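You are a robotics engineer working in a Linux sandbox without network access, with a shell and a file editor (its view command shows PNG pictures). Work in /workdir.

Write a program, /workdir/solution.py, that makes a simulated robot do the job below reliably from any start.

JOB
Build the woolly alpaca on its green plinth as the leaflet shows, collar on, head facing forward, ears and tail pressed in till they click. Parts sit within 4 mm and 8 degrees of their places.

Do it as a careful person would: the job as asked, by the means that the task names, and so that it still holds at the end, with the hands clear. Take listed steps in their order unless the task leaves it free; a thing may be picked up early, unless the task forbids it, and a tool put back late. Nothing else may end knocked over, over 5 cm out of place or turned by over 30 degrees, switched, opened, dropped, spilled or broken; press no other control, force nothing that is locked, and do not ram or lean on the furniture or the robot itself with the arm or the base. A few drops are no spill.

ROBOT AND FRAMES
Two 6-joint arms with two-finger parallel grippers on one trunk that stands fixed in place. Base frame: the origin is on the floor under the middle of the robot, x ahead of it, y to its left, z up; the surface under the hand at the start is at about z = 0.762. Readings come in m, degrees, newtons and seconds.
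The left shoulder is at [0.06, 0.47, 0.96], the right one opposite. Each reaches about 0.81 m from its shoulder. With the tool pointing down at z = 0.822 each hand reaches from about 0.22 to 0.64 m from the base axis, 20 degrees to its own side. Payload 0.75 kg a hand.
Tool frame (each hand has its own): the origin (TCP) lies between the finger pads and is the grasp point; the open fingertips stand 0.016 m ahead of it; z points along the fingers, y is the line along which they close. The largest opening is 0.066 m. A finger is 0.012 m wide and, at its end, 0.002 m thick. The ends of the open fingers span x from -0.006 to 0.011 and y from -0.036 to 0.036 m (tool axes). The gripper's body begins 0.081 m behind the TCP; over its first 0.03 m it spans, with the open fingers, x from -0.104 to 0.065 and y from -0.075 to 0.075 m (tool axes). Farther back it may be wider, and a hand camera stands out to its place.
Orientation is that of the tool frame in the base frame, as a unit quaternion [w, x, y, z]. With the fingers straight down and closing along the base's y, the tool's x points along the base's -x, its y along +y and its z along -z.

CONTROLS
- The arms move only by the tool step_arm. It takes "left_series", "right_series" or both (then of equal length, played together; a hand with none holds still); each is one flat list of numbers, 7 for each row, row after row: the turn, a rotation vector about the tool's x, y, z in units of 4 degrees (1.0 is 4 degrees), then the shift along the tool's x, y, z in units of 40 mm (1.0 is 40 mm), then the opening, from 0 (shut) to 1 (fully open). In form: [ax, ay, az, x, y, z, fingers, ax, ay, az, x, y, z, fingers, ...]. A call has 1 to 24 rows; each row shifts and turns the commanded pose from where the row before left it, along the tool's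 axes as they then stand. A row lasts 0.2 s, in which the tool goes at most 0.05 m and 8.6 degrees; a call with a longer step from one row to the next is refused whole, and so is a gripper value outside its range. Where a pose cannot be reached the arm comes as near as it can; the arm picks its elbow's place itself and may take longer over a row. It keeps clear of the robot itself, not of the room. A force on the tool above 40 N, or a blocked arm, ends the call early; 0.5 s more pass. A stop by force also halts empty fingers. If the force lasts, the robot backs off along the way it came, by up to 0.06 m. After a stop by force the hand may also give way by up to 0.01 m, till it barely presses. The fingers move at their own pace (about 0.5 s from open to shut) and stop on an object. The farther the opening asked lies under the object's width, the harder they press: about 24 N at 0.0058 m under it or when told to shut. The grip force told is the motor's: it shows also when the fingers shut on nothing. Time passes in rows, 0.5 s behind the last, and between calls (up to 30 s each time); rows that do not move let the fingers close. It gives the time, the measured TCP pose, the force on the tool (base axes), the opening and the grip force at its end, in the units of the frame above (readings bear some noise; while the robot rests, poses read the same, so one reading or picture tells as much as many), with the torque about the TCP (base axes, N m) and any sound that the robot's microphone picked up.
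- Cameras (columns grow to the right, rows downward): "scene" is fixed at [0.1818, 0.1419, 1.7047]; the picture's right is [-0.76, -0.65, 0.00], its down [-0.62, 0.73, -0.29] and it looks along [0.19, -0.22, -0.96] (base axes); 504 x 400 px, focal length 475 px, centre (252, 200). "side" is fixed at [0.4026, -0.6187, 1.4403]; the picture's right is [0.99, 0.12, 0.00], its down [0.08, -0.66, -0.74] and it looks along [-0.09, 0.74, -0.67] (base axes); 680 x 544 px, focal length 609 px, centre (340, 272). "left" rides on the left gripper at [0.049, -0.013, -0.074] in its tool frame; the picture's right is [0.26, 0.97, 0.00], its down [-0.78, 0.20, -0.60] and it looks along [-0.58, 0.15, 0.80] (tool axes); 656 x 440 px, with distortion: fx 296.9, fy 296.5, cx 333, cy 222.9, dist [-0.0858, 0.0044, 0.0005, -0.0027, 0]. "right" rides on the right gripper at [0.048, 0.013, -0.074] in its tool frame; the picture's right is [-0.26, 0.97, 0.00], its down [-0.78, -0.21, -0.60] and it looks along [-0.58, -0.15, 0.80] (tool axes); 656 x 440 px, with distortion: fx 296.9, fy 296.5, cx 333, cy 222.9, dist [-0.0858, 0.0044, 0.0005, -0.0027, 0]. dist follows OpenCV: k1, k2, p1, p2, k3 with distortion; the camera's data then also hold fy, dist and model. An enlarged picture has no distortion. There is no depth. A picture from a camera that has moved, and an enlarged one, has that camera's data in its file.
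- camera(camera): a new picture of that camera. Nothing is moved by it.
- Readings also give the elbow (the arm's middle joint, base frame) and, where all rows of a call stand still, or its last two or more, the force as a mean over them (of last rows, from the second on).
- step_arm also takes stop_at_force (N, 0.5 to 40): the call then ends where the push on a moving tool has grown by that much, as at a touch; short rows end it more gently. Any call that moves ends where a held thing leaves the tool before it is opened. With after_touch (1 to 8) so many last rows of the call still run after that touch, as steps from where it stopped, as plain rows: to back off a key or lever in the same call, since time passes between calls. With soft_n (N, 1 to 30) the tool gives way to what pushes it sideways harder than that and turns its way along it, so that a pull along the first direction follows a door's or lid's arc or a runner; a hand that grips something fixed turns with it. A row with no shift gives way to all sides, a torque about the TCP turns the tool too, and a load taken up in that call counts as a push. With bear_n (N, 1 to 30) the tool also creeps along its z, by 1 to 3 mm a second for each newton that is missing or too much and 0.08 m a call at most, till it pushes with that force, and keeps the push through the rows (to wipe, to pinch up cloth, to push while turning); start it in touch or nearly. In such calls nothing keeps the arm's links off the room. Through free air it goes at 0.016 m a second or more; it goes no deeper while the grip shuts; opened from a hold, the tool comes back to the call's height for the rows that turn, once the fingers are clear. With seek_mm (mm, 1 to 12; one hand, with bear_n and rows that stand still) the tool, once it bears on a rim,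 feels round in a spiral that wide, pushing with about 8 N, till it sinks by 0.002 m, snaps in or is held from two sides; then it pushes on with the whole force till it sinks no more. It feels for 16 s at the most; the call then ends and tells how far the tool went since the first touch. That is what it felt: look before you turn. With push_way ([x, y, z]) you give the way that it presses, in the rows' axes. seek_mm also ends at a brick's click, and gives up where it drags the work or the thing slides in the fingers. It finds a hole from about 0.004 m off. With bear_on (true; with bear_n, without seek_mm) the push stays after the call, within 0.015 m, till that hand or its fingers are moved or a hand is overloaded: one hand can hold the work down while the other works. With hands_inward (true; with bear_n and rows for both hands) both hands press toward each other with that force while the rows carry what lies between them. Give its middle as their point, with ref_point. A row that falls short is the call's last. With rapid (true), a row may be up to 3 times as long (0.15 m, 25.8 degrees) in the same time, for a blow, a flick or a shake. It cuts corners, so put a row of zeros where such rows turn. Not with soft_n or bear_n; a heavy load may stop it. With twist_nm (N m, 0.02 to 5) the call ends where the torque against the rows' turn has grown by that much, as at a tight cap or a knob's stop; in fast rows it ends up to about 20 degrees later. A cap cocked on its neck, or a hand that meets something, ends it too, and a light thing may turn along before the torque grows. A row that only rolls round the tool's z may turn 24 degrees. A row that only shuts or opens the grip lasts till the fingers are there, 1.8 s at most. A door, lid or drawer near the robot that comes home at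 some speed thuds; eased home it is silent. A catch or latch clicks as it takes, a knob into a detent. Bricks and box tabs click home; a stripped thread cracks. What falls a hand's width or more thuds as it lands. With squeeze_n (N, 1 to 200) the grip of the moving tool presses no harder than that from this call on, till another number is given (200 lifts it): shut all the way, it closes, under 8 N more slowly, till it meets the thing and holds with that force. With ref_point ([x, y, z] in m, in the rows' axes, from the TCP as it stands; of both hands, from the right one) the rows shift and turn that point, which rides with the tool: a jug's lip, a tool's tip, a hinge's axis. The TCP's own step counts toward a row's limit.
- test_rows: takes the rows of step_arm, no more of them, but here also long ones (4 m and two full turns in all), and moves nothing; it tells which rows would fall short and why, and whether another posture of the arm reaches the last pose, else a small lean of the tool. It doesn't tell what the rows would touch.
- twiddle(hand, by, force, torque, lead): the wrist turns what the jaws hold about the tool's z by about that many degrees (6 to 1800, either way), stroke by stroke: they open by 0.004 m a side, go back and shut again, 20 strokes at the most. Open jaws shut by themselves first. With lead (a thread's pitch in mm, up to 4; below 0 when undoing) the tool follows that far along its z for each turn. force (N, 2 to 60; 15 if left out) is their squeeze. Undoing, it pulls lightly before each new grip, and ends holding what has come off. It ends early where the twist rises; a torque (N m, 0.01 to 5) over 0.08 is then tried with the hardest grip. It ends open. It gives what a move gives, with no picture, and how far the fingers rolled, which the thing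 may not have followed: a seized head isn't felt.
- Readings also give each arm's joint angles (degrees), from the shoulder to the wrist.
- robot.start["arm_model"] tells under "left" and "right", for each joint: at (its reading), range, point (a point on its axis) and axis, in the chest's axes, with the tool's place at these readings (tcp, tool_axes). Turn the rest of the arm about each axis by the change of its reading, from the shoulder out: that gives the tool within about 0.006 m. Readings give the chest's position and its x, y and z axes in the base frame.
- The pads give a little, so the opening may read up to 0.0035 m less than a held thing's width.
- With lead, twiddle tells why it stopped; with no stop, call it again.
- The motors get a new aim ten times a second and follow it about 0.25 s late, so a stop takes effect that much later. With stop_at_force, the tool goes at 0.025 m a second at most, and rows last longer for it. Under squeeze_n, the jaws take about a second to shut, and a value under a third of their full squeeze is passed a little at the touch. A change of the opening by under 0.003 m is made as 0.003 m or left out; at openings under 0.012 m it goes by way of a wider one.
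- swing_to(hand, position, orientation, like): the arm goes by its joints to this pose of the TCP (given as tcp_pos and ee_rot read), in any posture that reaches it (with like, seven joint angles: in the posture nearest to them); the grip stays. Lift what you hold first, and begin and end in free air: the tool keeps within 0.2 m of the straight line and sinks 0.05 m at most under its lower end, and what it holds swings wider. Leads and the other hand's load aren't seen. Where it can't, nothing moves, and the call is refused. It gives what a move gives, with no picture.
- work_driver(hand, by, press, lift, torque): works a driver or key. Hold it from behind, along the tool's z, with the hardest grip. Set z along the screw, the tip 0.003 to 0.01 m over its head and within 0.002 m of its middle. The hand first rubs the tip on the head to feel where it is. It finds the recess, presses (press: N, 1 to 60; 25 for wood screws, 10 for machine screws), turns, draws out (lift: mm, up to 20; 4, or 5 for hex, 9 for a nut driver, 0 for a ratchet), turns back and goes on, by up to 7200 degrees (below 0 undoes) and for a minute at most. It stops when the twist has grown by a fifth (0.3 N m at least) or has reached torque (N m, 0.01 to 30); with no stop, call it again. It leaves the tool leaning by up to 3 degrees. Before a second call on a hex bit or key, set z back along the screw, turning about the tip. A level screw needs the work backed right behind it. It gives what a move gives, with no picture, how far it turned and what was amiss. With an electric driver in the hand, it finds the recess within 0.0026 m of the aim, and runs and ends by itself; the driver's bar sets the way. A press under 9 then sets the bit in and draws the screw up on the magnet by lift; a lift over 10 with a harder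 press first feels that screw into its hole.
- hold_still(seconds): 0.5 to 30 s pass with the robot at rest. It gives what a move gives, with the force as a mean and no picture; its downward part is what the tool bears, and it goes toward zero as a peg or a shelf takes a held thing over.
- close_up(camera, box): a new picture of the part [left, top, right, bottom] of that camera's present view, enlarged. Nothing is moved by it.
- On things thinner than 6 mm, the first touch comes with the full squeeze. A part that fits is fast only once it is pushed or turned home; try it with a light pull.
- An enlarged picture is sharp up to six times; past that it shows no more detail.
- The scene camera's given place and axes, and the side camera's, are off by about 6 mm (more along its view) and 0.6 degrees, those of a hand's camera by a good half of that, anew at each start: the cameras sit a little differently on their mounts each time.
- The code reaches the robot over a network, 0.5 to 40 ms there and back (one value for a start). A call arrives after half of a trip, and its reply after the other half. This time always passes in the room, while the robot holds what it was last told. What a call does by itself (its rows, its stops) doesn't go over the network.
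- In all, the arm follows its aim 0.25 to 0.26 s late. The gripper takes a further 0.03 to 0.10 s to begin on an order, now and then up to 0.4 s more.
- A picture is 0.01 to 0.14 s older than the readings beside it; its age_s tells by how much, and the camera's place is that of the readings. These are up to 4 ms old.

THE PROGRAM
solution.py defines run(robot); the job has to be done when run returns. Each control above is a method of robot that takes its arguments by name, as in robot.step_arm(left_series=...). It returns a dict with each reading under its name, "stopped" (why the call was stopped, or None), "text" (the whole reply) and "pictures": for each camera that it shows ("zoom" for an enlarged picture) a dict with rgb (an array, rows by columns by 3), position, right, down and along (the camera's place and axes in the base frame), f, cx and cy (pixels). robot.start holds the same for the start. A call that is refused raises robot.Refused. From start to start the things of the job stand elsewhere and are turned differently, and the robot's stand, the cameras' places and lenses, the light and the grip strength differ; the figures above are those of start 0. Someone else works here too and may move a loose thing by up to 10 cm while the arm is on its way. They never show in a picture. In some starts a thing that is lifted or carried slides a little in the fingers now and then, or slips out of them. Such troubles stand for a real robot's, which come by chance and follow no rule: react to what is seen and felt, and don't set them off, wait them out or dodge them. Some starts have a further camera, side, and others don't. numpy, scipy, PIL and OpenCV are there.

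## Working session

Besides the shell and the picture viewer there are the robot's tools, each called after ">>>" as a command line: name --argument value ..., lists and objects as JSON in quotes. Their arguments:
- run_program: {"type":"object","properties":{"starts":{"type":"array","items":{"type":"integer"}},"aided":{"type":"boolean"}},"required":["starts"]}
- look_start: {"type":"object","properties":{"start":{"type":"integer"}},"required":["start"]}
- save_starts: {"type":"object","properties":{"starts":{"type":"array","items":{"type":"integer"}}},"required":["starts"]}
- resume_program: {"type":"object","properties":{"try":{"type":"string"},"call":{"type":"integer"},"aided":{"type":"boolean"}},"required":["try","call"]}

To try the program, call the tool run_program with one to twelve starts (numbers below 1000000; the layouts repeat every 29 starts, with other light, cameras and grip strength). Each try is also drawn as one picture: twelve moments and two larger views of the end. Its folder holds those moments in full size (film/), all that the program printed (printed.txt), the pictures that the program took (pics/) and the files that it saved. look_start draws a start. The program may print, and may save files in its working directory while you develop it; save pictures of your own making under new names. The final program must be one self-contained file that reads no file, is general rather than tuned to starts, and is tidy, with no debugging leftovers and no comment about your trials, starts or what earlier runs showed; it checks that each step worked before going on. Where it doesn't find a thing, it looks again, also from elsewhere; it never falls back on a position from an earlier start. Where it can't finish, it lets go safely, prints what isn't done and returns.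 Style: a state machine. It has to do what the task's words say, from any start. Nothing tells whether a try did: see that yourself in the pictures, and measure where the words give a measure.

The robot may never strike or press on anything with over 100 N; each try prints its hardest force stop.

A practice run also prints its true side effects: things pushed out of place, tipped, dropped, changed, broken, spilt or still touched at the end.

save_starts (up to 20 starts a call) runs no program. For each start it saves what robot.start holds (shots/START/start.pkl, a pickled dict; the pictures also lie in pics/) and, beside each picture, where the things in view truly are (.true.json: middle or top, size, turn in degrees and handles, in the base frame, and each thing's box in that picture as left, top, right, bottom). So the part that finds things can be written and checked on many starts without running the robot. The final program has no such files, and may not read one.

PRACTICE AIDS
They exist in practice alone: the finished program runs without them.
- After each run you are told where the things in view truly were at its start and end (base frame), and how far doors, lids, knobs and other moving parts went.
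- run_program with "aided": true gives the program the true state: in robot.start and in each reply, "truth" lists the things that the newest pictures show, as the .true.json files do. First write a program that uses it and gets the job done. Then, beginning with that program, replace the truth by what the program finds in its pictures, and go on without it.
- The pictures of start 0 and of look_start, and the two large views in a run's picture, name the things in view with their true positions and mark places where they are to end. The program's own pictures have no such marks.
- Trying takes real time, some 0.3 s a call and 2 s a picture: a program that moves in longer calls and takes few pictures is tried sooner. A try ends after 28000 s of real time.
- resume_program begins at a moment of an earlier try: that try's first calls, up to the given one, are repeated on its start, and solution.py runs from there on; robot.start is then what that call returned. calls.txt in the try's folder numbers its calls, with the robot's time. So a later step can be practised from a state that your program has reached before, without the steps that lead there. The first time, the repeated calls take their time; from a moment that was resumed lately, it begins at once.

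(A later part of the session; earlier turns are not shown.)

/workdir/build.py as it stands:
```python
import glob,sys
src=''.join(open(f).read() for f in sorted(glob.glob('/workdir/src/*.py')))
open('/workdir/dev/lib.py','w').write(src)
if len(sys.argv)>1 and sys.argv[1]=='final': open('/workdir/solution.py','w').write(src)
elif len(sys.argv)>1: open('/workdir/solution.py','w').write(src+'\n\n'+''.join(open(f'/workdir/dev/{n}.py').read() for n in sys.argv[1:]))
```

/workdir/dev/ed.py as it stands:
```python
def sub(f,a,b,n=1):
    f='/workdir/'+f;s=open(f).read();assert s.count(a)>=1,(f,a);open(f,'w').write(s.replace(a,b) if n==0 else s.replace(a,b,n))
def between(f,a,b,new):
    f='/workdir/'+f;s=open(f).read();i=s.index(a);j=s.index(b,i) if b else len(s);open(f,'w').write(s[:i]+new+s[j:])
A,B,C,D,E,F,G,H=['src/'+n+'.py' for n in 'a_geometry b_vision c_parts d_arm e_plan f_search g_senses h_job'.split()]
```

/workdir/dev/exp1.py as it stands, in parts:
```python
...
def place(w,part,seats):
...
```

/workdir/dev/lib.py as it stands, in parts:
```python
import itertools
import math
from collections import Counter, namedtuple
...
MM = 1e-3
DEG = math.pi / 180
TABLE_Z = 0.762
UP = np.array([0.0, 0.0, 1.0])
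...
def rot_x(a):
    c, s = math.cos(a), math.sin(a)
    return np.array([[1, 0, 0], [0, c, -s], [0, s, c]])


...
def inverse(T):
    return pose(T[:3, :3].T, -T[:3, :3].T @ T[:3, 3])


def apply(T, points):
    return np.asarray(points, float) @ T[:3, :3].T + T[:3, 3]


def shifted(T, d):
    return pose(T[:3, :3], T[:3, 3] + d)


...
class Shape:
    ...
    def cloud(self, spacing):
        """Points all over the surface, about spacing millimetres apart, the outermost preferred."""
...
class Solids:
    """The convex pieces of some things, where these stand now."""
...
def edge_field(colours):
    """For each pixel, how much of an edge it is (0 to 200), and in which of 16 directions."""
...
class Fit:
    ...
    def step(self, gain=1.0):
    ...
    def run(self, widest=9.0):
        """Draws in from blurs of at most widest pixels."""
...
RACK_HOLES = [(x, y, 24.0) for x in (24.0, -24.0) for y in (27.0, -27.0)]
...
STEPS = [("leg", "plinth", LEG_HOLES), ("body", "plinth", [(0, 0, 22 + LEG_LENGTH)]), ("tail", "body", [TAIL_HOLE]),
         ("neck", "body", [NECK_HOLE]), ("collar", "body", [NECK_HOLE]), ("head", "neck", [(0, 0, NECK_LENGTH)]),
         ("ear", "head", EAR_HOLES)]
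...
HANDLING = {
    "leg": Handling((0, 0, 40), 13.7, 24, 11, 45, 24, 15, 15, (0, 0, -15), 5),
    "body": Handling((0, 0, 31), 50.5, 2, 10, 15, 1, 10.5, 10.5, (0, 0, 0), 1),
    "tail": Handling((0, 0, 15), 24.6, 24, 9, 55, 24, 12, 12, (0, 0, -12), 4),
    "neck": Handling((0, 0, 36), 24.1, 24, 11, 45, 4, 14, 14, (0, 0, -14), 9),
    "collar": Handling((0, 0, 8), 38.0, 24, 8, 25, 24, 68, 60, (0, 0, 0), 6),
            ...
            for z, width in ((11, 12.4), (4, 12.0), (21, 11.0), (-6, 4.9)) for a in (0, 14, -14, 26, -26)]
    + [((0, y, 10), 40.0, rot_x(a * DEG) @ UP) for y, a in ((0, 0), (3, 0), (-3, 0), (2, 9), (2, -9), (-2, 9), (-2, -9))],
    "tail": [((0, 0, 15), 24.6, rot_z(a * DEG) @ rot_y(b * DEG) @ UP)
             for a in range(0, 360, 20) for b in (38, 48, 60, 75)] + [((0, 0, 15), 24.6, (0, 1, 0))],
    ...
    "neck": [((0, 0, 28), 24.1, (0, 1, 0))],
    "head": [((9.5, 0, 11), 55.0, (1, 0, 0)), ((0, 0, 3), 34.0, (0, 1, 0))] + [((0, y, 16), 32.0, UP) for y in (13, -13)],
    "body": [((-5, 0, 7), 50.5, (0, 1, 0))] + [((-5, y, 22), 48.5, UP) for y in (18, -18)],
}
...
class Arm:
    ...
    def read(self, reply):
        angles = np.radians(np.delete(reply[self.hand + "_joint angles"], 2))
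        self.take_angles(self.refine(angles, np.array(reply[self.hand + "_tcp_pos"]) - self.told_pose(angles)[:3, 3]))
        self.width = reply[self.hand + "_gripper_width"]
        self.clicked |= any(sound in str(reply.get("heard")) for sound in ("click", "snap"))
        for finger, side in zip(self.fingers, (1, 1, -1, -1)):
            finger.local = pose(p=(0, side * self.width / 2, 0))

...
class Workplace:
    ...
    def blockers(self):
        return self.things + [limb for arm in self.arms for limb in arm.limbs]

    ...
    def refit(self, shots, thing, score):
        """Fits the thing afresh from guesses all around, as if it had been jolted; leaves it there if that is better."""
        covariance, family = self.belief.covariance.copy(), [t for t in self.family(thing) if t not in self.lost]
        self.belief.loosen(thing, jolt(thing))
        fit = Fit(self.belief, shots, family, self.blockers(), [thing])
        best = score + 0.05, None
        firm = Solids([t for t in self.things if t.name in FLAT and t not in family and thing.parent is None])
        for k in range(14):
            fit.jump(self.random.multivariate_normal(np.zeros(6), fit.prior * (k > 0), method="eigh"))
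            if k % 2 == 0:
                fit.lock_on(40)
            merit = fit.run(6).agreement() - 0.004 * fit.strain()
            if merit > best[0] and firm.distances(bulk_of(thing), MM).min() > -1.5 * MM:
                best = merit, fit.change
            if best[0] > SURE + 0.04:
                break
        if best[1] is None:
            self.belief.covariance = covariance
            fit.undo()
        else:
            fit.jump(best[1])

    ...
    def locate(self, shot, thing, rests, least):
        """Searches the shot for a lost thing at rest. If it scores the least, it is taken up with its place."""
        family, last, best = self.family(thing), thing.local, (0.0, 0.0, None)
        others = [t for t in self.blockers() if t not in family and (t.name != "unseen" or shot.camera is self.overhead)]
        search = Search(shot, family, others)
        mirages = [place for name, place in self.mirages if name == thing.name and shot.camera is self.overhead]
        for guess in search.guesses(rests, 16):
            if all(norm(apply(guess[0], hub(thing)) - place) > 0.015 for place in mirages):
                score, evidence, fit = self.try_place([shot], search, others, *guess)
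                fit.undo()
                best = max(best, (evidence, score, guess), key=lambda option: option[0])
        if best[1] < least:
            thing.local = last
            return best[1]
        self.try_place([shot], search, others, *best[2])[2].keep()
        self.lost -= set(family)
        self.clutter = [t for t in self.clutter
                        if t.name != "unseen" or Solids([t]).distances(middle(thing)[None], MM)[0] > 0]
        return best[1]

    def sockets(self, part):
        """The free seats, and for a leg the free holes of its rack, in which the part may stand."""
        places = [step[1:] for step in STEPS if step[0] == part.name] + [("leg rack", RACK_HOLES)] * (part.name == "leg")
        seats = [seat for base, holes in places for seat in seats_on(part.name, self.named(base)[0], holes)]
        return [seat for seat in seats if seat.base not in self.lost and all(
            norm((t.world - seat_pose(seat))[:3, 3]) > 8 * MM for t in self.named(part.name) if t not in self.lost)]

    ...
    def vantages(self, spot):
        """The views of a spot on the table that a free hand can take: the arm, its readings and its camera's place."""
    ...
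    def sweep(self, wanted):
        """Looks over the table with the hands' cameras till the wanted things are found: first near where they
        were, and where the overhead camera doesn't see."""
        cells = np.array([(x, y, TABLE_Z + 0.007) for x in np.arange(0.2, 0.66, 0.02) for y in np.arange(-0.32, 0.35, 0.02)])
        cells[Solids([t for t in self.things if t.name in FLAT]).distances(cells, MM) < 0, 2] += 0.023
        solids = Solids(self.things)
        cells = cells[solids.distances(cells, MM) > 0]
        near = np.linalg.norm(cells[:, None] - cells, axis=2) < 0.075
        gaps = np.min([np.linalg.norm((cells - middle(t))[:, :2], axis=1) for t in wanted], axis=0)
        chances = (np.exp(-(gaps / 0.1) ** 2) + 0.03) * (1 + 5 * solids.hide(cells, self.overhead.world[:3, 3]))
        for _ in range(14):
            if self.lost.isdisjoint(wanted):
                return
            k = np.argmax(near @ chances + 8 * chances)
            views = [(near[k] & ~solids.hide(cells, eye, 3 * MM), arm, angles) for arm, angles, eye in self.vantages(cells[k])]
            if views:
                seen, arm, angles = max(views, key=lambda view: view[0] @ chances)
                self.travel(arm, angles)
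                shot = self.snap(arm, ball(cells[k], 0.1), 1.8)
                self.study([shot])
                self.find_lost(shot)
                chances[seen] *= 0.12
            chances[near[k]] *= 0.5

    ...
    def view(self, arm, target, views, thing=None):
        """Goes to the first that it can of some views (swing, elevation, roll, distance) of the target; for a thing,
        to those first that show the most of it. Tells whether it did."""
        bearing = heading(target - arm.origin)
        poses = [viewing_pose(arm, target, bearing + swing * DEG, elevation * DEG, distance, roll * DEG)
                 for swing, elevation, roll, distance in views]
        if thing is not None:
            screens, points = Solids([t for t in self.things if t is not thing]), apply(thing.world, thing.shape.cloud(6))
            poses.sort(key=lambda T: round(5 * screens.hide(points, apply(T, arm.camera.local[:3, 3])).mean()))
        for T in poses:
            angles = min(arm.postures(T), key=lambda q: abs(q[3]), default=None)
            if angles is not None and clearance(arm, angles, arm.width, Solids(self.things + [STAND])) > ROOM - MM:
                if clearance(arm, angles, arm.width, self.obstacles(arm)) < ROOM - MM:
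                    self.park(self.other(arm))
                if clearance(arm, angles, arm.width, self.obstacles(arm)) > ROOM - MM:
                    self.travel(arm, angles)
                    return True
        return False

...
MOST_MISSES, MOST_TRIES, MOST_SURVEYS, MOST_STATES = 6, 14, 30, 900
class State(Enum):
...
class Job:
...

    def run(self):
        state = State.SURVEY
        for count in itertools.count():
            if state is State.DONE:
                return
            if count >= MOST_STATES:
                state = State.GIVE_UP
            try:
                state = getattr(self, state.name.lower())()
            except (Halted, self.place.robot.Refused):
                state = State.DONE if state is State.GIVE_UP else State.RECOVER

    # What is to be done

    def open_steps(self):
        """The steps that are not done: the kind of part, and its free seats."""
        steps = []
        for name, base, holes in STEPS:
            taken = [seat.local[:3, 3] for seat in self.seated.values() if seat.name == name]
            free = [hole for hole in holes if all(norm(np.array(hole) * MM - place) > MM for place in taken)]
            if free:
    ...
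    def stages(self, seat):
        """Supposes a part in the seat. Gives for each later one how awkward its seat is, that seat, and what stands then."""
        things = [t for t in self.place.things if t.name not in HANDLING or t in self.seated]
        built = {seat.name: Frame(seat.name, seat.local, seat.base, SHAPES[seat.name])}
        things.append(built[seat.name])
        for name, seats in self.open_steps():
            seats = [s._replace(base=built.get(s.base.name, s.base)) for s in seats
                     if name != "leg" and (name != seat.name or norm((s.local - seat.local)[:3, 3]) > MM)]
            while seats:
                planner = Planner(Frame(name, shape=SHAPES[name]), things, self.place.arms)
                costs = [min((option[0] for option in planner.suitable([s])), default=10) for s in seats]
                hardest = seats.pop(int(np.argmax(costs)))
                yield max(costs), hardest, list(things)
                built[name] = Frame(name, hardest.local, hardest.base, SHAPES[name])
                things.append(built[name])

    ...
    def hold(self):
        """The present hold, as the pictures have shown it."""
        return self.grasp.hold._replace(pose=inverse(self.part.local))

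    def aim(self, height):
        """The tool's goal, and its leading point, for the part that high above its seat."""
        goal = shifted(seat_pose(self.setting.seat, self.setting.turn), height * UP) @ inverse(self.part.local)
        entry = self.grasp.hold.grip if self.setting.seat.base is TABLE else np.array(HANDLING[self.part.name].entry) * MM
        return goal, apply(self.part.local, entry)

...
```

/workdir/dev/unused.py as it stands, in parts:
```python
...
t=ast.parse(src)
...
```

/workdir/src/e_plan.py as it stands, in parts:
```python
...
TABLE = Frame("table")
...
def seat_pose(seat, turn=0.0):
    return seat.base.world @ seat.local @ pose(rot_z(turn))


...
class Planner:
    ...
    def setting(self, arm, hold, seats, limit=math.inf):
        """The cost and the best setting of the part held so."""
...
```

```bash
cd /workdir && sed -n 378,392p solution.py && sed -n 1,90p dev/tools.py
```

```text
        grid = np.asarray(pixels, np.float32)
        return cv2.remap(self.smooth, grid, None, cv2.INTER_LINEAR, borderMode=cv2.BORDER_REPLICATE)

    @cached_property
    def edge_maps(self):
        """At half size, how plainly an edge runs in each of eight directions."""
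        strength, sector = np.concatenate([edge_field(self.smooth[max(top - 8, 0):top + 208])[:, 8 * (top > 0):][:, :200]
                                           for top in range(0, self.size[1], 200)], axis=1)
        maps = []
        for k in range(8):
            gain = np.zeros(256, np.uint8)
            gain[(2 * k + np.arange(-2, 2)) % 16] = 170, 255, 255, 170
            found = cv2.dilate(cv2.multiply(strength, cv2.LUT(sector, gain), scale=1 / 255), np.ones((3, 3)))
            maps.append(cv2.GaussianBlur(cv2.resize(found, None, fx=0.5, fy=0.5, interpolation=cv2.INTER_AREA),
                                         (0, 0), 0.7))
import pickle,time,os,copyreg,json,traceback,resource
np.set_printoptions(precision=2,suppress=True,linewidth=200)
U=np.repeat([MM,DEG],3)
class Log:
    def __init__(s,robot): s.r=robot;s.start=robot.start;s.Refused=robot.Refused;s.n=0;s.L=[];s.f=open('trace.txt','w');s.clock=0;s.truth=[]
    def __getattr__(s,n):
        def f(**k):
            try: r=getattr(s.r,n)(**k)
            except s.Refused as e: note('REFUSED',n,e);raise
            s.n+=1;s.clock=r.get('clock',s.clock)
            for p in r.get('pictures',{}).values(): p['call']=s.n
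            s.L.append((n,k,{a:b for a,b in r.items() if a not in('pictures','text')}))
            if r.get('heard') or r.get('stopped'): note('REPLY',r.get('heard'),r.get('stopped'))
            s.truth=r.get('truth',[]) or s.truth
            return r
        return f
LOG=None
def note(*a):
    print('[%d]'%LOG.n,*[('%.2f'%x if isinstance(x,float) else x) for x in a],file=LOG.f,flush=True)
def draw(shot,things,blockers):
    im=shot.rgb[:,:,::-1].copy();S=Solids(blockers)
    for t in things:
        if not len(t.shape.edges): continue
        s=edge_samples(shot,t,S,6,150)
        if not len(s.points): continue
        for a,c in zip(shot.project(apply(t.world,s.points))[0],s.cues): cv2.circle(im,tuple(int(x*16) for x in a),12,[(255,255,0),(255,0,255),(0,255,255)][c],-1,cv2.LINE_AA,4)
    return im
def snapshot(w,shots,targets):
    frames=list(dict.fromkeys([f for t in w.kit+w.blockers()+list(w.belief.slots) for f in t.chain()]));ix={f:i for i,f in enumerate(frames)}
    return dict(frames=[(f.name,ix.get(f.parent),f.local,getattr(f,'reading',None),getattr(f,'errors',None),w.belief.slots.get(f)) for f in frames],cov=w.belief.covariance.copy(),
      shots=[(s.lens,ix[s.camera],cv2.imencode('.jpg',s.rgb[:,:,::-1],[1,97,cv2.IMWRITE_JPEG_SAMPLING_FACTOR,cv2.IMWRITE_JPEG_SAMPLING_FACTOR_444])[1]) for s in shots],targets=[ix[t] for t in targets],kit=[ix[t] for t in w.kit],lost=[ix[t] for t in w.lost],
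      clutter=[t.shape.pieces[0].facets for t in w.clutter],arms=[dict(tool=ix[a.tool],camera=ix[a.camera],linkage=ix[a.linkage],shoulder=ix[a.shoulder],width=a.width,held=ix.get(a.held)) for a in w.arms],overhead=ix[w.overhead],truth=LOG.truth)
def hook(cls,name):
    def deco(f):
        g=getattr(cls,name);setattr(cls,name,lambda *a,**k: f(g,*a,**k))
    return deco
@hook(Workplace,'study')
def _(g,self,shots,targets=()):
    os.makedirs('ov',exist_ok=True);n=shots[0].lens['call'];f='ov/%04d.pkl'%n
    if not os.path.exists(f): pickle.dump(snapshot(self,shots,targets),open(f,'wb'))
    before={t:t.world for t in targets};t0=time.process_time();sc=g(self,shots,targets)
    note('study',[s.lens['call'] for s in shots],' '.join('%s%s=%.2f'%('*'*(t in targets),t.name,v) for t,v in sc.items() if t in targets or v<.55),*[(twist_between(before[t],t.world)/U).round(1) for t in targets[-2:]],'%.1fs'%(time.process_time()-t0))
    for s in shots: cv2.imwrite('ov/%04d.jpg'%s.lens['call'],draw(s,self.things,self.blockers()),[1,85])
    return sc
@hook(Workplace,'locate')
def _(g,self,shot,thing,rests,least):
    r=g(self,shot,thing,rests,least);note('locate',thing.name,len(rests),float(r),thing not in self.lost,(apply(thing.world,hub(thing))/MM).round(),'tilt %.0f'%(angle_between(thing.world[:3,2],UP)/DEG));return r
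@hook(Workplace,'lock_on')
def _(g,self,arm,shot,things):
    os.makedirs('ov',exist_ok=True);n=shot.lens['call'];pickle.dump(snapshot(self,[shot],[]),open('ov/%04d.pkl'%n,'wb'))
    r=g(self,arm,shot,things);note('lock',r,np.degrees(arm.linkage.errors).round(1));return r
@hook(Workplace,'locate_in_socket')
def _(g,self,shot,part): g(self,shot,part);note('socket',part.name,part not in self.lost)
@hook(Arm,'settle')
def _(g,self,goal,point,tolerance,*a,**k):
    n=LOG.n;m=self.miss(goal,point);r=g(self,goal,point,tolerance,*a,**k);note('settle',r,LOG.n-n,(m/U).round(1)[:3],'->',(self.miss(goal,point)/U).round(1));return r
@hook(Arm,'nudge')
def _(g,self,goal,point,push=None):
    m=self.miss(goal,point);b=self.angles;c=self.drive.command;tr=self.drive.trim;g(self,goal,point,push);self.force=np.array(LOG.L[-1][2][self.hand+'_ft_force']);NUD.append((LOG.n,self.hand,push,b,c,tr,STEP[0],self.angles,self.force))
    note('  n',push,(m/U).round(1)[:3],'->',(self.miss(goal,point)/U).round(1),'F',self.force.round(),*(['h %.1f'%(JOB.height()/MM)] if JOB.holding else []))
NUD=[];STEP=[0]
@hook(Drive,'best_step')
def _(g,*a): STEP[0]=g(*a);return STEP[0]
@hook(Arm,'grip')
def _(g,self,o): g(self,o);note('grip',o/MM,self.width/MM)
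@hook(Workplace,'travel')
def _(g,self,arm,goal):
    t=time.process_time();g(self,arm,goal);note('travel',arm.hand,np.degrees(goal).round(),'err',np.degrees(arm.angles-goal).round(1),'%.1fs'%(time.process_time()-t))
for _s in State:
    if _s is not State.DONE:
        @hook(Job,_s.name.lower())
        def _(g,self,_s=_s):
            global JOB
            JOB=self;t=time.process_time();note('==',_s.name)
            try: r=g(self)
            except Halted as e: note('HALTED',e);raise
            if r is State.REACH: note('PLAN',self.part.name,self.arm.hand,'to',self.setting.seat.name,(self.setting.seat.local[:3,3]/MM).round(),'tilt %.0f open %.0f w %.0f'%(math.copysign(math.acos(-self.grasp.hold.pose[2,2])/DEG,-self.grasp.hold.pose[2,0]),self.grasp.opening/MM,self.grasp.hold.width),'%.1fs'%(time.process_time()-t))
            if _s is State.CHECK and self.setting.seat.base is not TABLE: o,a=offset_from(self.setting.seat,self.part);note('RESULT',self.part.name,self.part in self.seated,(o/MM).round(1),a/DEG,'click',self.arm.clicked,'misses',self.misses)
            return r
def run(robot):
    global LOG
    LOG=Log(robot);t=time.time()
    try: Job(LOG).run()
    except Exception: note('CRASH',traceback.format_exc());raise
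    finally: pickle.dump(NUD,open('nud.pkl','wb'));pickle.dump(LOG.L,open('log.pkl','wb'));note('END wall',time.time()-t,'cpu',time.process_time(),'clock',LOG.clock,'MB',resource.getrusage(0).ru_maxrss//1000)
```

```bash
cd /workdir && python3 - <<'E'
exec(open('dev/ed.py').read())
sub(A,'import itertools\n','''"""Builds the woolly alpaca on its plinth with two arms.

The program knows the shapes of the kit's parts, finds them in the overhead picture, and keeps one joint estimate of
where the parts, the cameras and the arms' joints truly are, which every further picture corrects. One hand takes a
part and brings it over its seat while the other one's camera watches from the side. The state machine that runs
the job is the class Job, at the end of the file.
"""

import itertools
''')
sub(B,'''        strength, sector = np.concatenate([edge_field(self.smooth[max(top - 8, 0):top + 208])[:, 8 * (top > 0):][:, :200]
                                           for top in range(0, self.size[1], 200)], axis=1)
        maps = []
''','''        bands = [edge_field(self.smooth[max(top - 8, 0):top + 208])[:, 8 * (top > 0):][:, :200]
                 for top in range(0, self.size[1], 200)]
        (strength, sector), maps = np.concatenate(bands, axis=1), []
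''')
sub(C,'''    + [((0, y, 10), 40.0, rot_x(a * DEG) @ UP) for y, a in ((0, 0), (3, 0), (-3, 0), (2, 9), (2, -9), (-2, 9), (-2, -9))],''',
'''    + [((0, y, 10), 40.0, rot_x(a * DEG) @ UP)
       for y, a in ((0, 0), (3, 0), (-3, 0), (2, 9), (2, -9), (-2, 9), (-2, -9))],''')
sub(C,'''((0, 0, 3), 34.0, (0, 1, 0))] + [((0, y, 16), 32.0, UP) for y in (13, -13)],''','''((0, 0, 3), 34.0, (0, 1, 0))]
    + [((0, y, 16), 32.0, UP) for y in (13, -13)],''')
sub(G,'''"""Fits the thing afresh from guesses all around, as if it had been jolted; leaves it there if that is better."""''','''"""Fits the thing afresh from guesses all around, as if it had been jolted; keeps that if it is better."""''')
sub(G,'''        others = [t for t in self.blockers() if t not in family and (t.name != "unseen" or shot.camera is self.overhead)]
''','''        others = [t for t in self.blockers()
                  if t not in family and (t.name != "unseen" or shot.camera is self.overhead)]
''')
sub(G,'''        places = [step[1:] for step in STEPS if step[0] == part.name] + [("leg rack", RACK_HOLES)] * (part.name == "leg")
''','''        places = [step[1:] for step in STEPS + [("leg", "leg rack", RACK_HOLES)] if step[0] == part.name]
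''')
sub(G,'''        cells = np.array([(x, y, TABLE_Z + 0.007) for x in np.arange(0.2, 0.66, 0.02) for y in np.arange(-0.32, 0.35, 0.02)])
''','''        cells = np.array([(x, y, TABLE_Z + 0.007) for x in np.arange(0.2, 0.66, 0.02)
                          for y in np.arange(-0.32, 0.35, 0.02)])
''')
sub(G,'''3 * MM), arm, angles) for arm, angles, eye in self.vantages(cells[k])]''','''3 * MM), arm, angles)
                     for arm, angles, eye in self.vantages(cells[k])]''')
sub(G,'''            screens, points = Solids([t for t in self.things if t is not thing]), apply(thing.world, thing.shape.cloud(6))
''','''            screens = Solids([t for t in self.things if t is not thing])
            points = apply(thing.world, thing.shape.cloud(6))
''')
sub(H,'''"""Supposes a part in the seat. Gives for each later one how awkward its seat is, that seat, and what stands then."""''',
'''"""Supposes a part in the seat. Gives for each later part how awkward its seat is, that seat, and the things
        that stand by then."""''')
sub(H,'''        goal = shifted(seat_pose(self.setting.seat, self.setting.turn), height * UP) @ inverse(self.part.local)
        entry = self.grasp.hold.grip if self.setting.seat.base is TABLE else np.array(HANDLING[self.part.name].entry) * MM
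''','''        seat = self.setting.seat
        goal = shifted(seat_pose(seat, self.setting.turn), height * UP) @ inverse(self.part.local)
        entry = self.grasp.hold.grip if seat.base is TABLE else np.array(HANDLING[self.part.name].entry) * MM
''')
between(H,'    def run(self):','    # What is to be done','''    def run(self):
        actions = {State.SURVEY: self.survey, State.FORESEE: self.foresee, State.EXAMINE: self.examine,
                   State.CHOOSE: self.choose, State.REACH: self.reach, State.TAKE: self.take, State.CARRY: self.carry,
                   State.ALIGN: self.align, State.INSERT: self.insert, State.PRESS: self.press,
                   State.RELEASE: self.release, State.CHECK: self.check, State.RECOVER: self.recover,
                   State.INSPECT: self.inspect, State.GIVE_UP: self.give_up}
        state, count = State.SURVEY, 0
        while state is not State.DONE:
            count += 1
            if count > MOST_STATES:
                state = State.GIVE_UP
            try:
                state = actions[state]()
            except (Halted, self.place.robot.Refused, np.linalg.LinAlgError):
                state = State.DONE if state is State.GIVE_UP else State.RECOVER

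''')
E
python3 build.py final && python3 dev/unused.py | grep -v "^[0-9]" ; python3 -c "import solution" && python3 build.py tools && cat src/e_plan.py
```

```text
comments:


# ----------------------------------------------------------------------------------------------
# Planning: grasps, ways through the air, and places to watch from
# ----------------------------------------------------------------------------------------------

STAND = Frame("stand", shape=Shape().boxes((700, 60, 172, -620, 620), (838, 60, 172, -620, 620)))
ROOM = 0.03
TIP_CORNERS = np.array([(x, y, 16.0) for x in (-1.5, 8.7) for y in (-1, 1)]) * MM
FOLDED = np.radians([(-35, -43, 0, 0, 0, 0), (0, 0, 124, 0, 0, 0)])
TILTS = np.arange(-105, 106, 7.5) * DEG

Hold = namedtuple("Hold", "pose grip width")
Grasp = namedtuple("Grasp", "arm hold opening angles hover")
Setting = namedtuple("Setting", "seat turn opening angles hover")
TABLE = Frame("table")


@lru_cache(maxsize=64)
def hand_points(palm, opening):
    """Points on a hand (tool frame), and the room that each wants around it."""
    parts = [(palm.cloud(15), 7 * MM)]
    for side, (tip, root) in FINGER_SHAPES.items():
        offset = np.array([0, side * opening / 2, 0])
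        parts += [(tip.cloud(4.5) + offset, 0.0), (root.cloud(10) + offset, 2.5 * MM)]
    return np.vstack([p for p, _ in parts]), np.concatenate([np.full(len(p), room) for p, room in parts])


def clearance(arm, angles, opening, solids, load=None, tips=True):
    """The room left around the arm at these readings; load is points of a held part in the tool frame."""
    points, wanted = hand_points(arm.tool.shape, round(opening, 3))
    if load is not None:
        points, wanted = np.vstack([points, load]), np.concatenate([wanted, np.zeros(len(load))])
    _, fore, tool, _ = arm.linkage.links(angles + arm.linkage.errors)
    forearm = apply(arm.shoulder.local @ fore, FOREARM_SHAPE.cloud(35))
    points = np.vstack([apply(arm.shoulder.local @ tool @ arm.tool.local, points), forearm])
    wanted = np.concatenate([wanted, np.full(len(forearm), 10 * MM)])
    height = points[:, 2] - TABLE_Z - wanted
    if not tips:
        height = height[wanted > 0]
    return min((solids.distances(points, ROOM + 10 * MM) - wanted).min(), height.min(), ROOM)


def posture_cost(angles):
    """Grows toward the stretched arm, the straight wrist and the far-rolled forearm."""
    _, _, elbow, roll, pitch, spin = np.abs(angles) / DEG
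    if elbow < 23 or pitch < 9 or spin > 168:
        return math.inf
    return (max(50 - elbow, 0) / 20) ** 2 + (max(28 - pitch, 0) / 13) ** 2 + (roll / 75) ** 2 + 0.3 * (spin / 180) ** 2


def best_posture(arm, T):
    """The cost and the readings of the best posture for T; those in which the arm has failed before cost more."""
    options = [(posture_cost(q) + 1.5 * sum(np.abs(q - failed).max() < 12 * DEG for failed in arm.failures), q)
               for q in arm.postures(T)]
    return min(options, key=lambda pair: pair[0], default=(math.inf, None))


def crowding(room):
    return math.inf if room < 0.6 * MM else 3 * max(1 - room / (7 * MM), 0) ** 2


def way_out(arm, T, angles, opening, solids, least, load=None, way=UP):
    """The least room on the straight way out from T, and the readings where the hand is well clear."""
    room, hover = ROOM, None
    for rise in np.arange(0, least + 0.065, 0.011):
        angles = arm.posture_near(shifted(T, rise * way), angles)
        if angles is None or angles[2] < 17 * DEG:
            break
        here = clearance(arm, angles, opening, solids, load if rise >= least else None, tips=rise > 0)
        room = min(room, here)
        if room < -2.5 * MM:
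            break
        if rise >= least:
            hover = angles
            if here > 14 * MM:
                break
    return (room, hover) if hover is not None else (-math.inf, None)


def seat_pose(seat, turn=0.0):
    return seat.base.world @ seat.local @ pose(rot_z(turn))


def lowest_tip(T, width):
    """How high above the table the lower of the fingertips is, opened around something that wide."""
    return apply(T, TIP_CORNERS * (1, (width / 2 + 5), 1))[:, 2].min() - TABLE_Z


def make_hold(place, R, grip, width, depth, least=2.0):
    """The hold, with the tool turned by R, of a part that is at the place; None if the table keeps the fingertips
    from reaching the least depth."""
    grip, downward = np.array(grip) * MM, -(place[:3, :3] @ R)[2, 2]
    spare = lowest_tip(place @ pose(R, grip - R @ FINGERTIP), width) - 1.5 * MM
    depth = min(depth * MM, spare / max(downward, 0.05))
    if depth < least * MM or downward < -0.1:
        return None
    return Hold(pose(R, grip - R @ (FINGERTIP - (0.12 * depth, 0, depth))), grip, width)


def tilt_cost(handling, tilt):
    return ((abs(tilt) / DEG - handling.tilt) / 30) ** 2 + min(max(-tilt / (20 * DEG), 0), 1.5)


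def usual_holds(part):
    """The holds in which a part is set into the alpaca: cost, a key for those that are alike there, and hold."""
    handling, upward = HANDLING[part.name], part.world[2, :3]
    spins = [(k * 2 * math.pi / handling.spins, 0.0) for k in range(handling.spins)]
    if handling.spins > 4 and abs(upward[2]) < 0.8:
        spins = [(heading(upward) + side + lean * DEG, (lean / 12) ** 2)
                 for side in (0, math.pi) for lean in (0, 10, -10, 20, -20, 30, -30)]
    for (spin, lean_cost), tilt in itertools.product(spins, TILTS):
        hold = make_hold(part.world, rot_z(spin) @ rot_y(-tilt) @ DOWN, handling.grip, handling.width, handling.depth)
        if hold:
            yield tilt_cost(handling, tilt) + lean_cost, (tilt, spin * (handling.turns <= 4)), hold


def moving_holds(part):
    """The holds in which a part can be moved about on the table, likewise."""
    R = part.world[:3, :3]
    found = [(0.3 * cost + max(1 + (R @ hold.pose[:3, 2])[2], 0), hold) for cost, _, hold in usual_holds(part)]
    level = rot_z(heading(R[2]) * (part.name in ROUND + ("neck",) and abs(R[2, 2]) < 0.98))
    for (grip, width, line), side in itertools.product(OTHER_PINCHES.get(part.name, ()), (1, -1)):
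        closing, depth = side * level @ line, HANDLING[part.name].depth
        down = unit((R[2] @ closing) * closing - R[2])
        for tilt in np.arange(-48, 49, 6) * DEG if abs(R[2] @ closing) < 0.5 else ():
            turned = np.c_[cross(closing, down), closing, down] @ rot_y(tilt)
            hold = make_hold(part.world, turned, level @ grip, width, depth, 0.5)
            found.append((2.2 + tilt ** 2 + 2 * closing[2] ** 2 + 3 * (R[2] @ closing) ** 2 + 3 / width, hold))
    return [(cost, key, hold) for key, (cost, hold) in enumerate(found) if hold]


def righting_rolls(part):
    """For a body or head that has rolled over: how it is stood on an edge, to fall a quarter turn toward upright."""
    upward = part.world[2, :3]
    if part.name not in ("body", "head") or abs(upward[1]) < 0.7 and upward[2] > -0.7:
        return []
    return [125, -125] if upward[2] <= -0.7 else [math.copysign(35, upward[1])]


def toppled(part):
    """The rest into which a part falls that stands on an edge."""
    T, corners = part.world, apply(part.world, part.shape.corners)
    roll, edge = math.atan2(T[2, 1], T[2, 2]), corners[np.argmin(corners[:, 2])]
    fall = wrap(roll, math.pi / 2)
    spot = edge + rot_exp(-fall * T[:3, 0]) @ (apply(T, hub(part)) - edge)
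    return resting(part, (roll - fall) / DEG, 0, heading(T[:3, 0]), spot)


class Planner:
    """Weighs the ways to take one part and set it into a seat, among things that stand still.
    With leeway it makes do with that much less room than usual; with less than none, its grasps have some to spare."""

    def __init__(self, part, things, arms, leeway=0.0):
        self.part, self.handling, self.arms, self.leeway = part, HANDLING[part.name], arms, leeway
        self.held = any(arm.held is part for arm in arms)
        self.others, self.grasps = [t for t in things if t is not part], {}
        self.around, self.all = Solids(self.others + [STAND]), Solids(self.others + [STAND, part])

    def try_grasp(self, arm, hold, angles):
        best, T = (math.inf, None), self.part.world @ hold.pose
        for gap in (11, 7, 4.5, 2.5):
            opening = min((hold.width + 2 * gap) * MM, FULL_OPENING)
            floor = crowding(gap * MM + self.leeway) + 0.02 * (11 - gap)
            if floor >= best[0]:
                break
            room, hover = way_out(arm, T, angles, opening, self.all, 0.03)
            cost = max(crowding(room + self.leeway), floor)
            if cost < best[0]:
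                best = cost, Grasp(arm, hold, opening, angles, hover)
        return best

    def tool_for(self, hold, seat, turn):
        """Where the tool lets go of the part; one that has shifted in the fingers may be let go a little high."""
        return shifted(seat_pose(seat, turn) @ hold.pose, self.held * (6 if seat.base is TABLE else 2.5) * MM * UP)

    def try_setting(self, arm, hold, seat, turn, angles):
        best, T = (math.inf, None), self.tool_for(hold, seat, turn)
        load = apply(inverse(hold.pose), self.part.shape.cloud(6))
        least = 0.02 if seat.base is TABLE else (self.handling.travel + 8) * MM
        for gap in (5, 2.5):
            opening = min((hold.width + 2 * gap) * MM, FULL_OPENING)
            room, hover = way_out(arm, T, angles, opening, self.around, least, load)
            if seat.name == "edge":
                room = min(room, way_out(arm, T, angles, opening, self.around, 0.04, way=-T[:3, 2])[0])
            cost = crowding(room + max(self.leeway, 0)) + 0.15 * (5 - gap)
            if cost < best[0]:
                best = cost, Setting(seat, turn, opening, angles, hover)
            if room > 5 * MM:
                break
        return best

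    def turns(self, arm, hold, seats):
        """The reachable ways to have the part in a seat, with their postures' costs."""
        found = []
        for seat, turn in itertools.product(seats, np.arange(self.handling.turns) * 2 * math.pi / self.handling.turns):
            T = self.tool_for(hold, seat, turn)
            cost, angles = best_posture(arm, T)
            spare = lowest_tip(T, hold.width) if cost < 8 else 0
            if spare > 0:
                found.append((cost + self.held * max(2 - spare / (3.5 * MM), 0), seat, turn, angles))
        return sorted(found, key=lambda option: option[0])

    def setting(self, arm, hold, seats, limit=math.inf):
        """The cost and the best setting of the part held so."""
        best = limit, None
        for cost, seat, turn, angles in self.turns(arm, hold, seats):
            if cost >= best[0]:
                break
            extra, setting = self.try_setting(arm, hold, seat, turn, angles)
            if cost + extra < best[0]:
                best = cost + extra, setting
        return best

    def reachable(self, holds):
        """The holds that an arm reaches, cheapest first."""
        found = []
        for (wish, key, hold), arm in itertools.product(holds, self.arms):
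            cost, angles = best_posture(arm, self.part.world @ hold.pose)
            if cost < 8:
                found.append((0.6 * cost + wish, arm, key, hold, angles))
        return sorted(found, key=lambda option: option[0])

    def plan(self, holds, seats, limit):
        """The cost, grasp and setting of the best way; the last two are None if none is under the limit."""
        best, least = (limit, None, None), {}
        for cost, arm, key, hold, angles in holds:
            if cost + least.get((arm, key), 0) >= best[0]:
                continue
            if (arm, id(hold)) not in self.grasps:
                self.grasps[arm, id(hold)] = self.try_grasp(arm, hold, angles)
            extra, grasp = self.grasps[arm, id(hold)]
            if cost + extra + least.get((arm, key), 0) < best[0]:
                least[arm, key], setting = self.setting(arm, hold, seats, best[0] - cost - extra)
                if setting:
                    best = cost + extra + least[arm, key], grasp, setting
        return best

    def direct(self, seats, limit=12.0):
        self.grasps = {}
        return self.plan(self.reachable(usual_holds(self.part)), seats, limit)

    def easiest(self, limit):
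        """The cost of the easiest way to lift the part, or the limit."""
        for cost, arm, _, hold, angles in self.reachable(moving_holds(self.part)):
            if cost < limit:
                limit = min(limit, cost + self.try_grasp(arm, hold, angles)[0])
        return limit

    def suitable(self, seats):
        """The holds that suit a seat wherever the part lies now: cost, arm and hold."""
        found, handling = [], self.handling
        for arm, tilt in itertools.product(self.arms, TILTS[::2]):
            for spin in (0, math.pi):
                hold = make_hold(pose(p=2 * UP), rot_z(spin) @ rot_y(-tilt) @ DOWN, *handling[:2], handling.depth)
                if hold and (spin == 0 or handling.turns == 1):
                    cost = tilt_cost(handling, tilt)
                    cost += self.setting(arm, hold, seats, 8 - cost)[0]
                if hold and cost < 7.99:
                    found.append((cost, arm, hold))
        return found

    def put_down(self, arm, hold, spots):
        """A setting on the table for the part as it is held, in its usual rest if that can be."""
        for roll, pitch, _ in RESTS[self.part.name]:
            seats = [Seat("table", TABLE, resting(self.part, roll, pitch, yaw * DEG, spot))
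                     for _, spot in spots for yaw in range(0, 360, 30)]
            for k in range(0, len(seats), 12):
                setting = self.setting(arm, hold, seats[k:k + 12], 8)[1]
                if setting:
                    return setting
        return None

    def onward(self, place, suitable):
        """The cost of taking the part on from the place in one of the suitable holds."""
        planner = Planner(Frame(self.part.name, place, shape=self.part.shape), self.others, self.arms, self.leeway)
        ways, best = [], math.inf
        for wish, arm, hold in suitable:
            lowered = make_hold(place, hold.pose[:3, :3], *self.handling[:2], self.handling.depth)
            if lowered and (place @ hold.pose)[2, 2] < -0.65:
                cost, angles = best_posture(arm, place @ lowered.pose)
                ways.append((wish + 0.6 * cost, arm, lowered, angles))
        for cost, arm, hold, angles in sorted(ways, key=lambda way: way[0])[:6]:
            if cost < min(best, 8):
                best = min(best, cost + planner.try_grasp(arm, hold, angles)[0])
        return best

    def detour(self, seats, spots, later=None):
        """The best way to set the part down at one of the spots, so that it can go on to a seat from there:
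        now, or among the things that a later planner knows."""
        later = later or self
        suitable, stops = later.suitable(seats), []
        for (spot_cost, spot), yaw in itertools.product(spots, np.arange(0, 360, 15) * DEG):
            place = resting(self.part, *RESTS[self.part.name][0][:2], yaw, spot)
            cost = spot_cost + (later.onward(place, suitable) if seats else 0)
            edges = [Seat("edge", TABLE, resting(self.part, roll, 0, yaw, spot)) for roll in righting_rolls(self.part)]
            stops += [(min(cost, spot_cost + 4), seat) for seat in edges] or [(cost, Seat("table", TABLE, place))]
        self.grasps = {}
        holds, best = self.reachable(moving_holds(self.part)), (16.0, None, None)
        for onward, seat in sorted(stops, key=lambda pair: pair[0])[:300 if righting_rolls(self.part) else 60]:
            if 1.5 * onward < best[0] - 0.7:
                cost, grasp, setting = self.plan(holds, [seat], best[0] - 0.7 - 1.5 * onward)
                best = (cost + 1.5 * onward, grasp, setting) if grasp else best
        return best


def way_room(arm, path, solids, load):
    """By how much the path has more room than it should: 2 cm, or less where it nears a tight end."""
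    dense = np.vstack([np.linspace(a, b, 2 + int(np.abs((b - a) * (1, 1, 1, 0.4, 0.5, 0.25)).max() / (2.5 * DEG)))
                       for a, b in zip(path, path[1:])])
    places = np.array([arm.pose_at(q)[:3, 3] for q in dense])
    gone = np.concatenate([[0], np.cumsum(np.linalg.norm(np.diff(places, axis=0), axis=1))])
    first, last = (clearance(arm, q, arm.width, solids, load) for q in (path[0], path[-1]))
    wanted = np.minimum(np.minimum(first + 0.12 * gone, last + 0.12 * (gone[-1] - gone)) - 2.5 * MM, 0.02)
    worst = ROOM
    for angles, need in zip(dense, wanted):
        worst = min(worst, clearance(arm, angles, arm.width, solids, load) - need)
        if worst < -0.025:
            break
    return worst


def find_way(arm, goal, solids, load=None):
    """A path of readings to the goal, over things if need be, and its spare room."""
    start, middle = arm.angles, (arm.angles + goal) / 2
    paths = [[goal]]
    for shoulder, elbow, waist in ((-5, 2, 0), (-11, 7, 0), (-18, 15, 0), (-16, 4, 0), (-28, 26, 0), (-28, 12, 0),
                                   (-30, 30, -15), (-42, 38, -8), (-50, 36, -20)):
        lift = np.radians([waist, shoulder, elbow, 0, 0, 0])
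        vias = ([middle], [0.8 * start + 0.2 * goal], [0.2 * start + 0.8 * goal], [start, goal])
        paths += [[np.clip(q + lift, np.minimum(q, FOLDED[0]), np.maximum(q, FOLDED[1])) for q in via] + [goal]
                  for via in vias]
    best = None, -math.inf
    for path in paths:
        room = way_room(arm, [start] + path, solids, load)
        if room > best[1]:
            best = path, room
        if room >= 0:
            break
    return best


def viewing_pose(arm, target, bearing, elevation, distance, roll=0.0):
    """The tool's pose that has the target in the clear part of its camera's picture, seen along the bearing."""
    sight = rot_z(bearing) @ rot_y(elevation) @ np.array([1.0, 0, 0])
    frame = rot_z(bearing) @ rot_y(elevation - math.pi / 2) @ DOWN @ rot_z(roll)
    mount = arm.camera.local
    R = frame @ rot_between(mount[:3, :3] @ unit((0, -0.36, 1)), UP)
    return pose(R, target - distance * sight - R @ mount[:3, 3])
```

```bash
cd /workdir && rm -rf old/src_022 && cp -r src old/src_022 && df -h . | tail -1
```

```text
/dev/vda        252G  8.2G   73G  11% /
```

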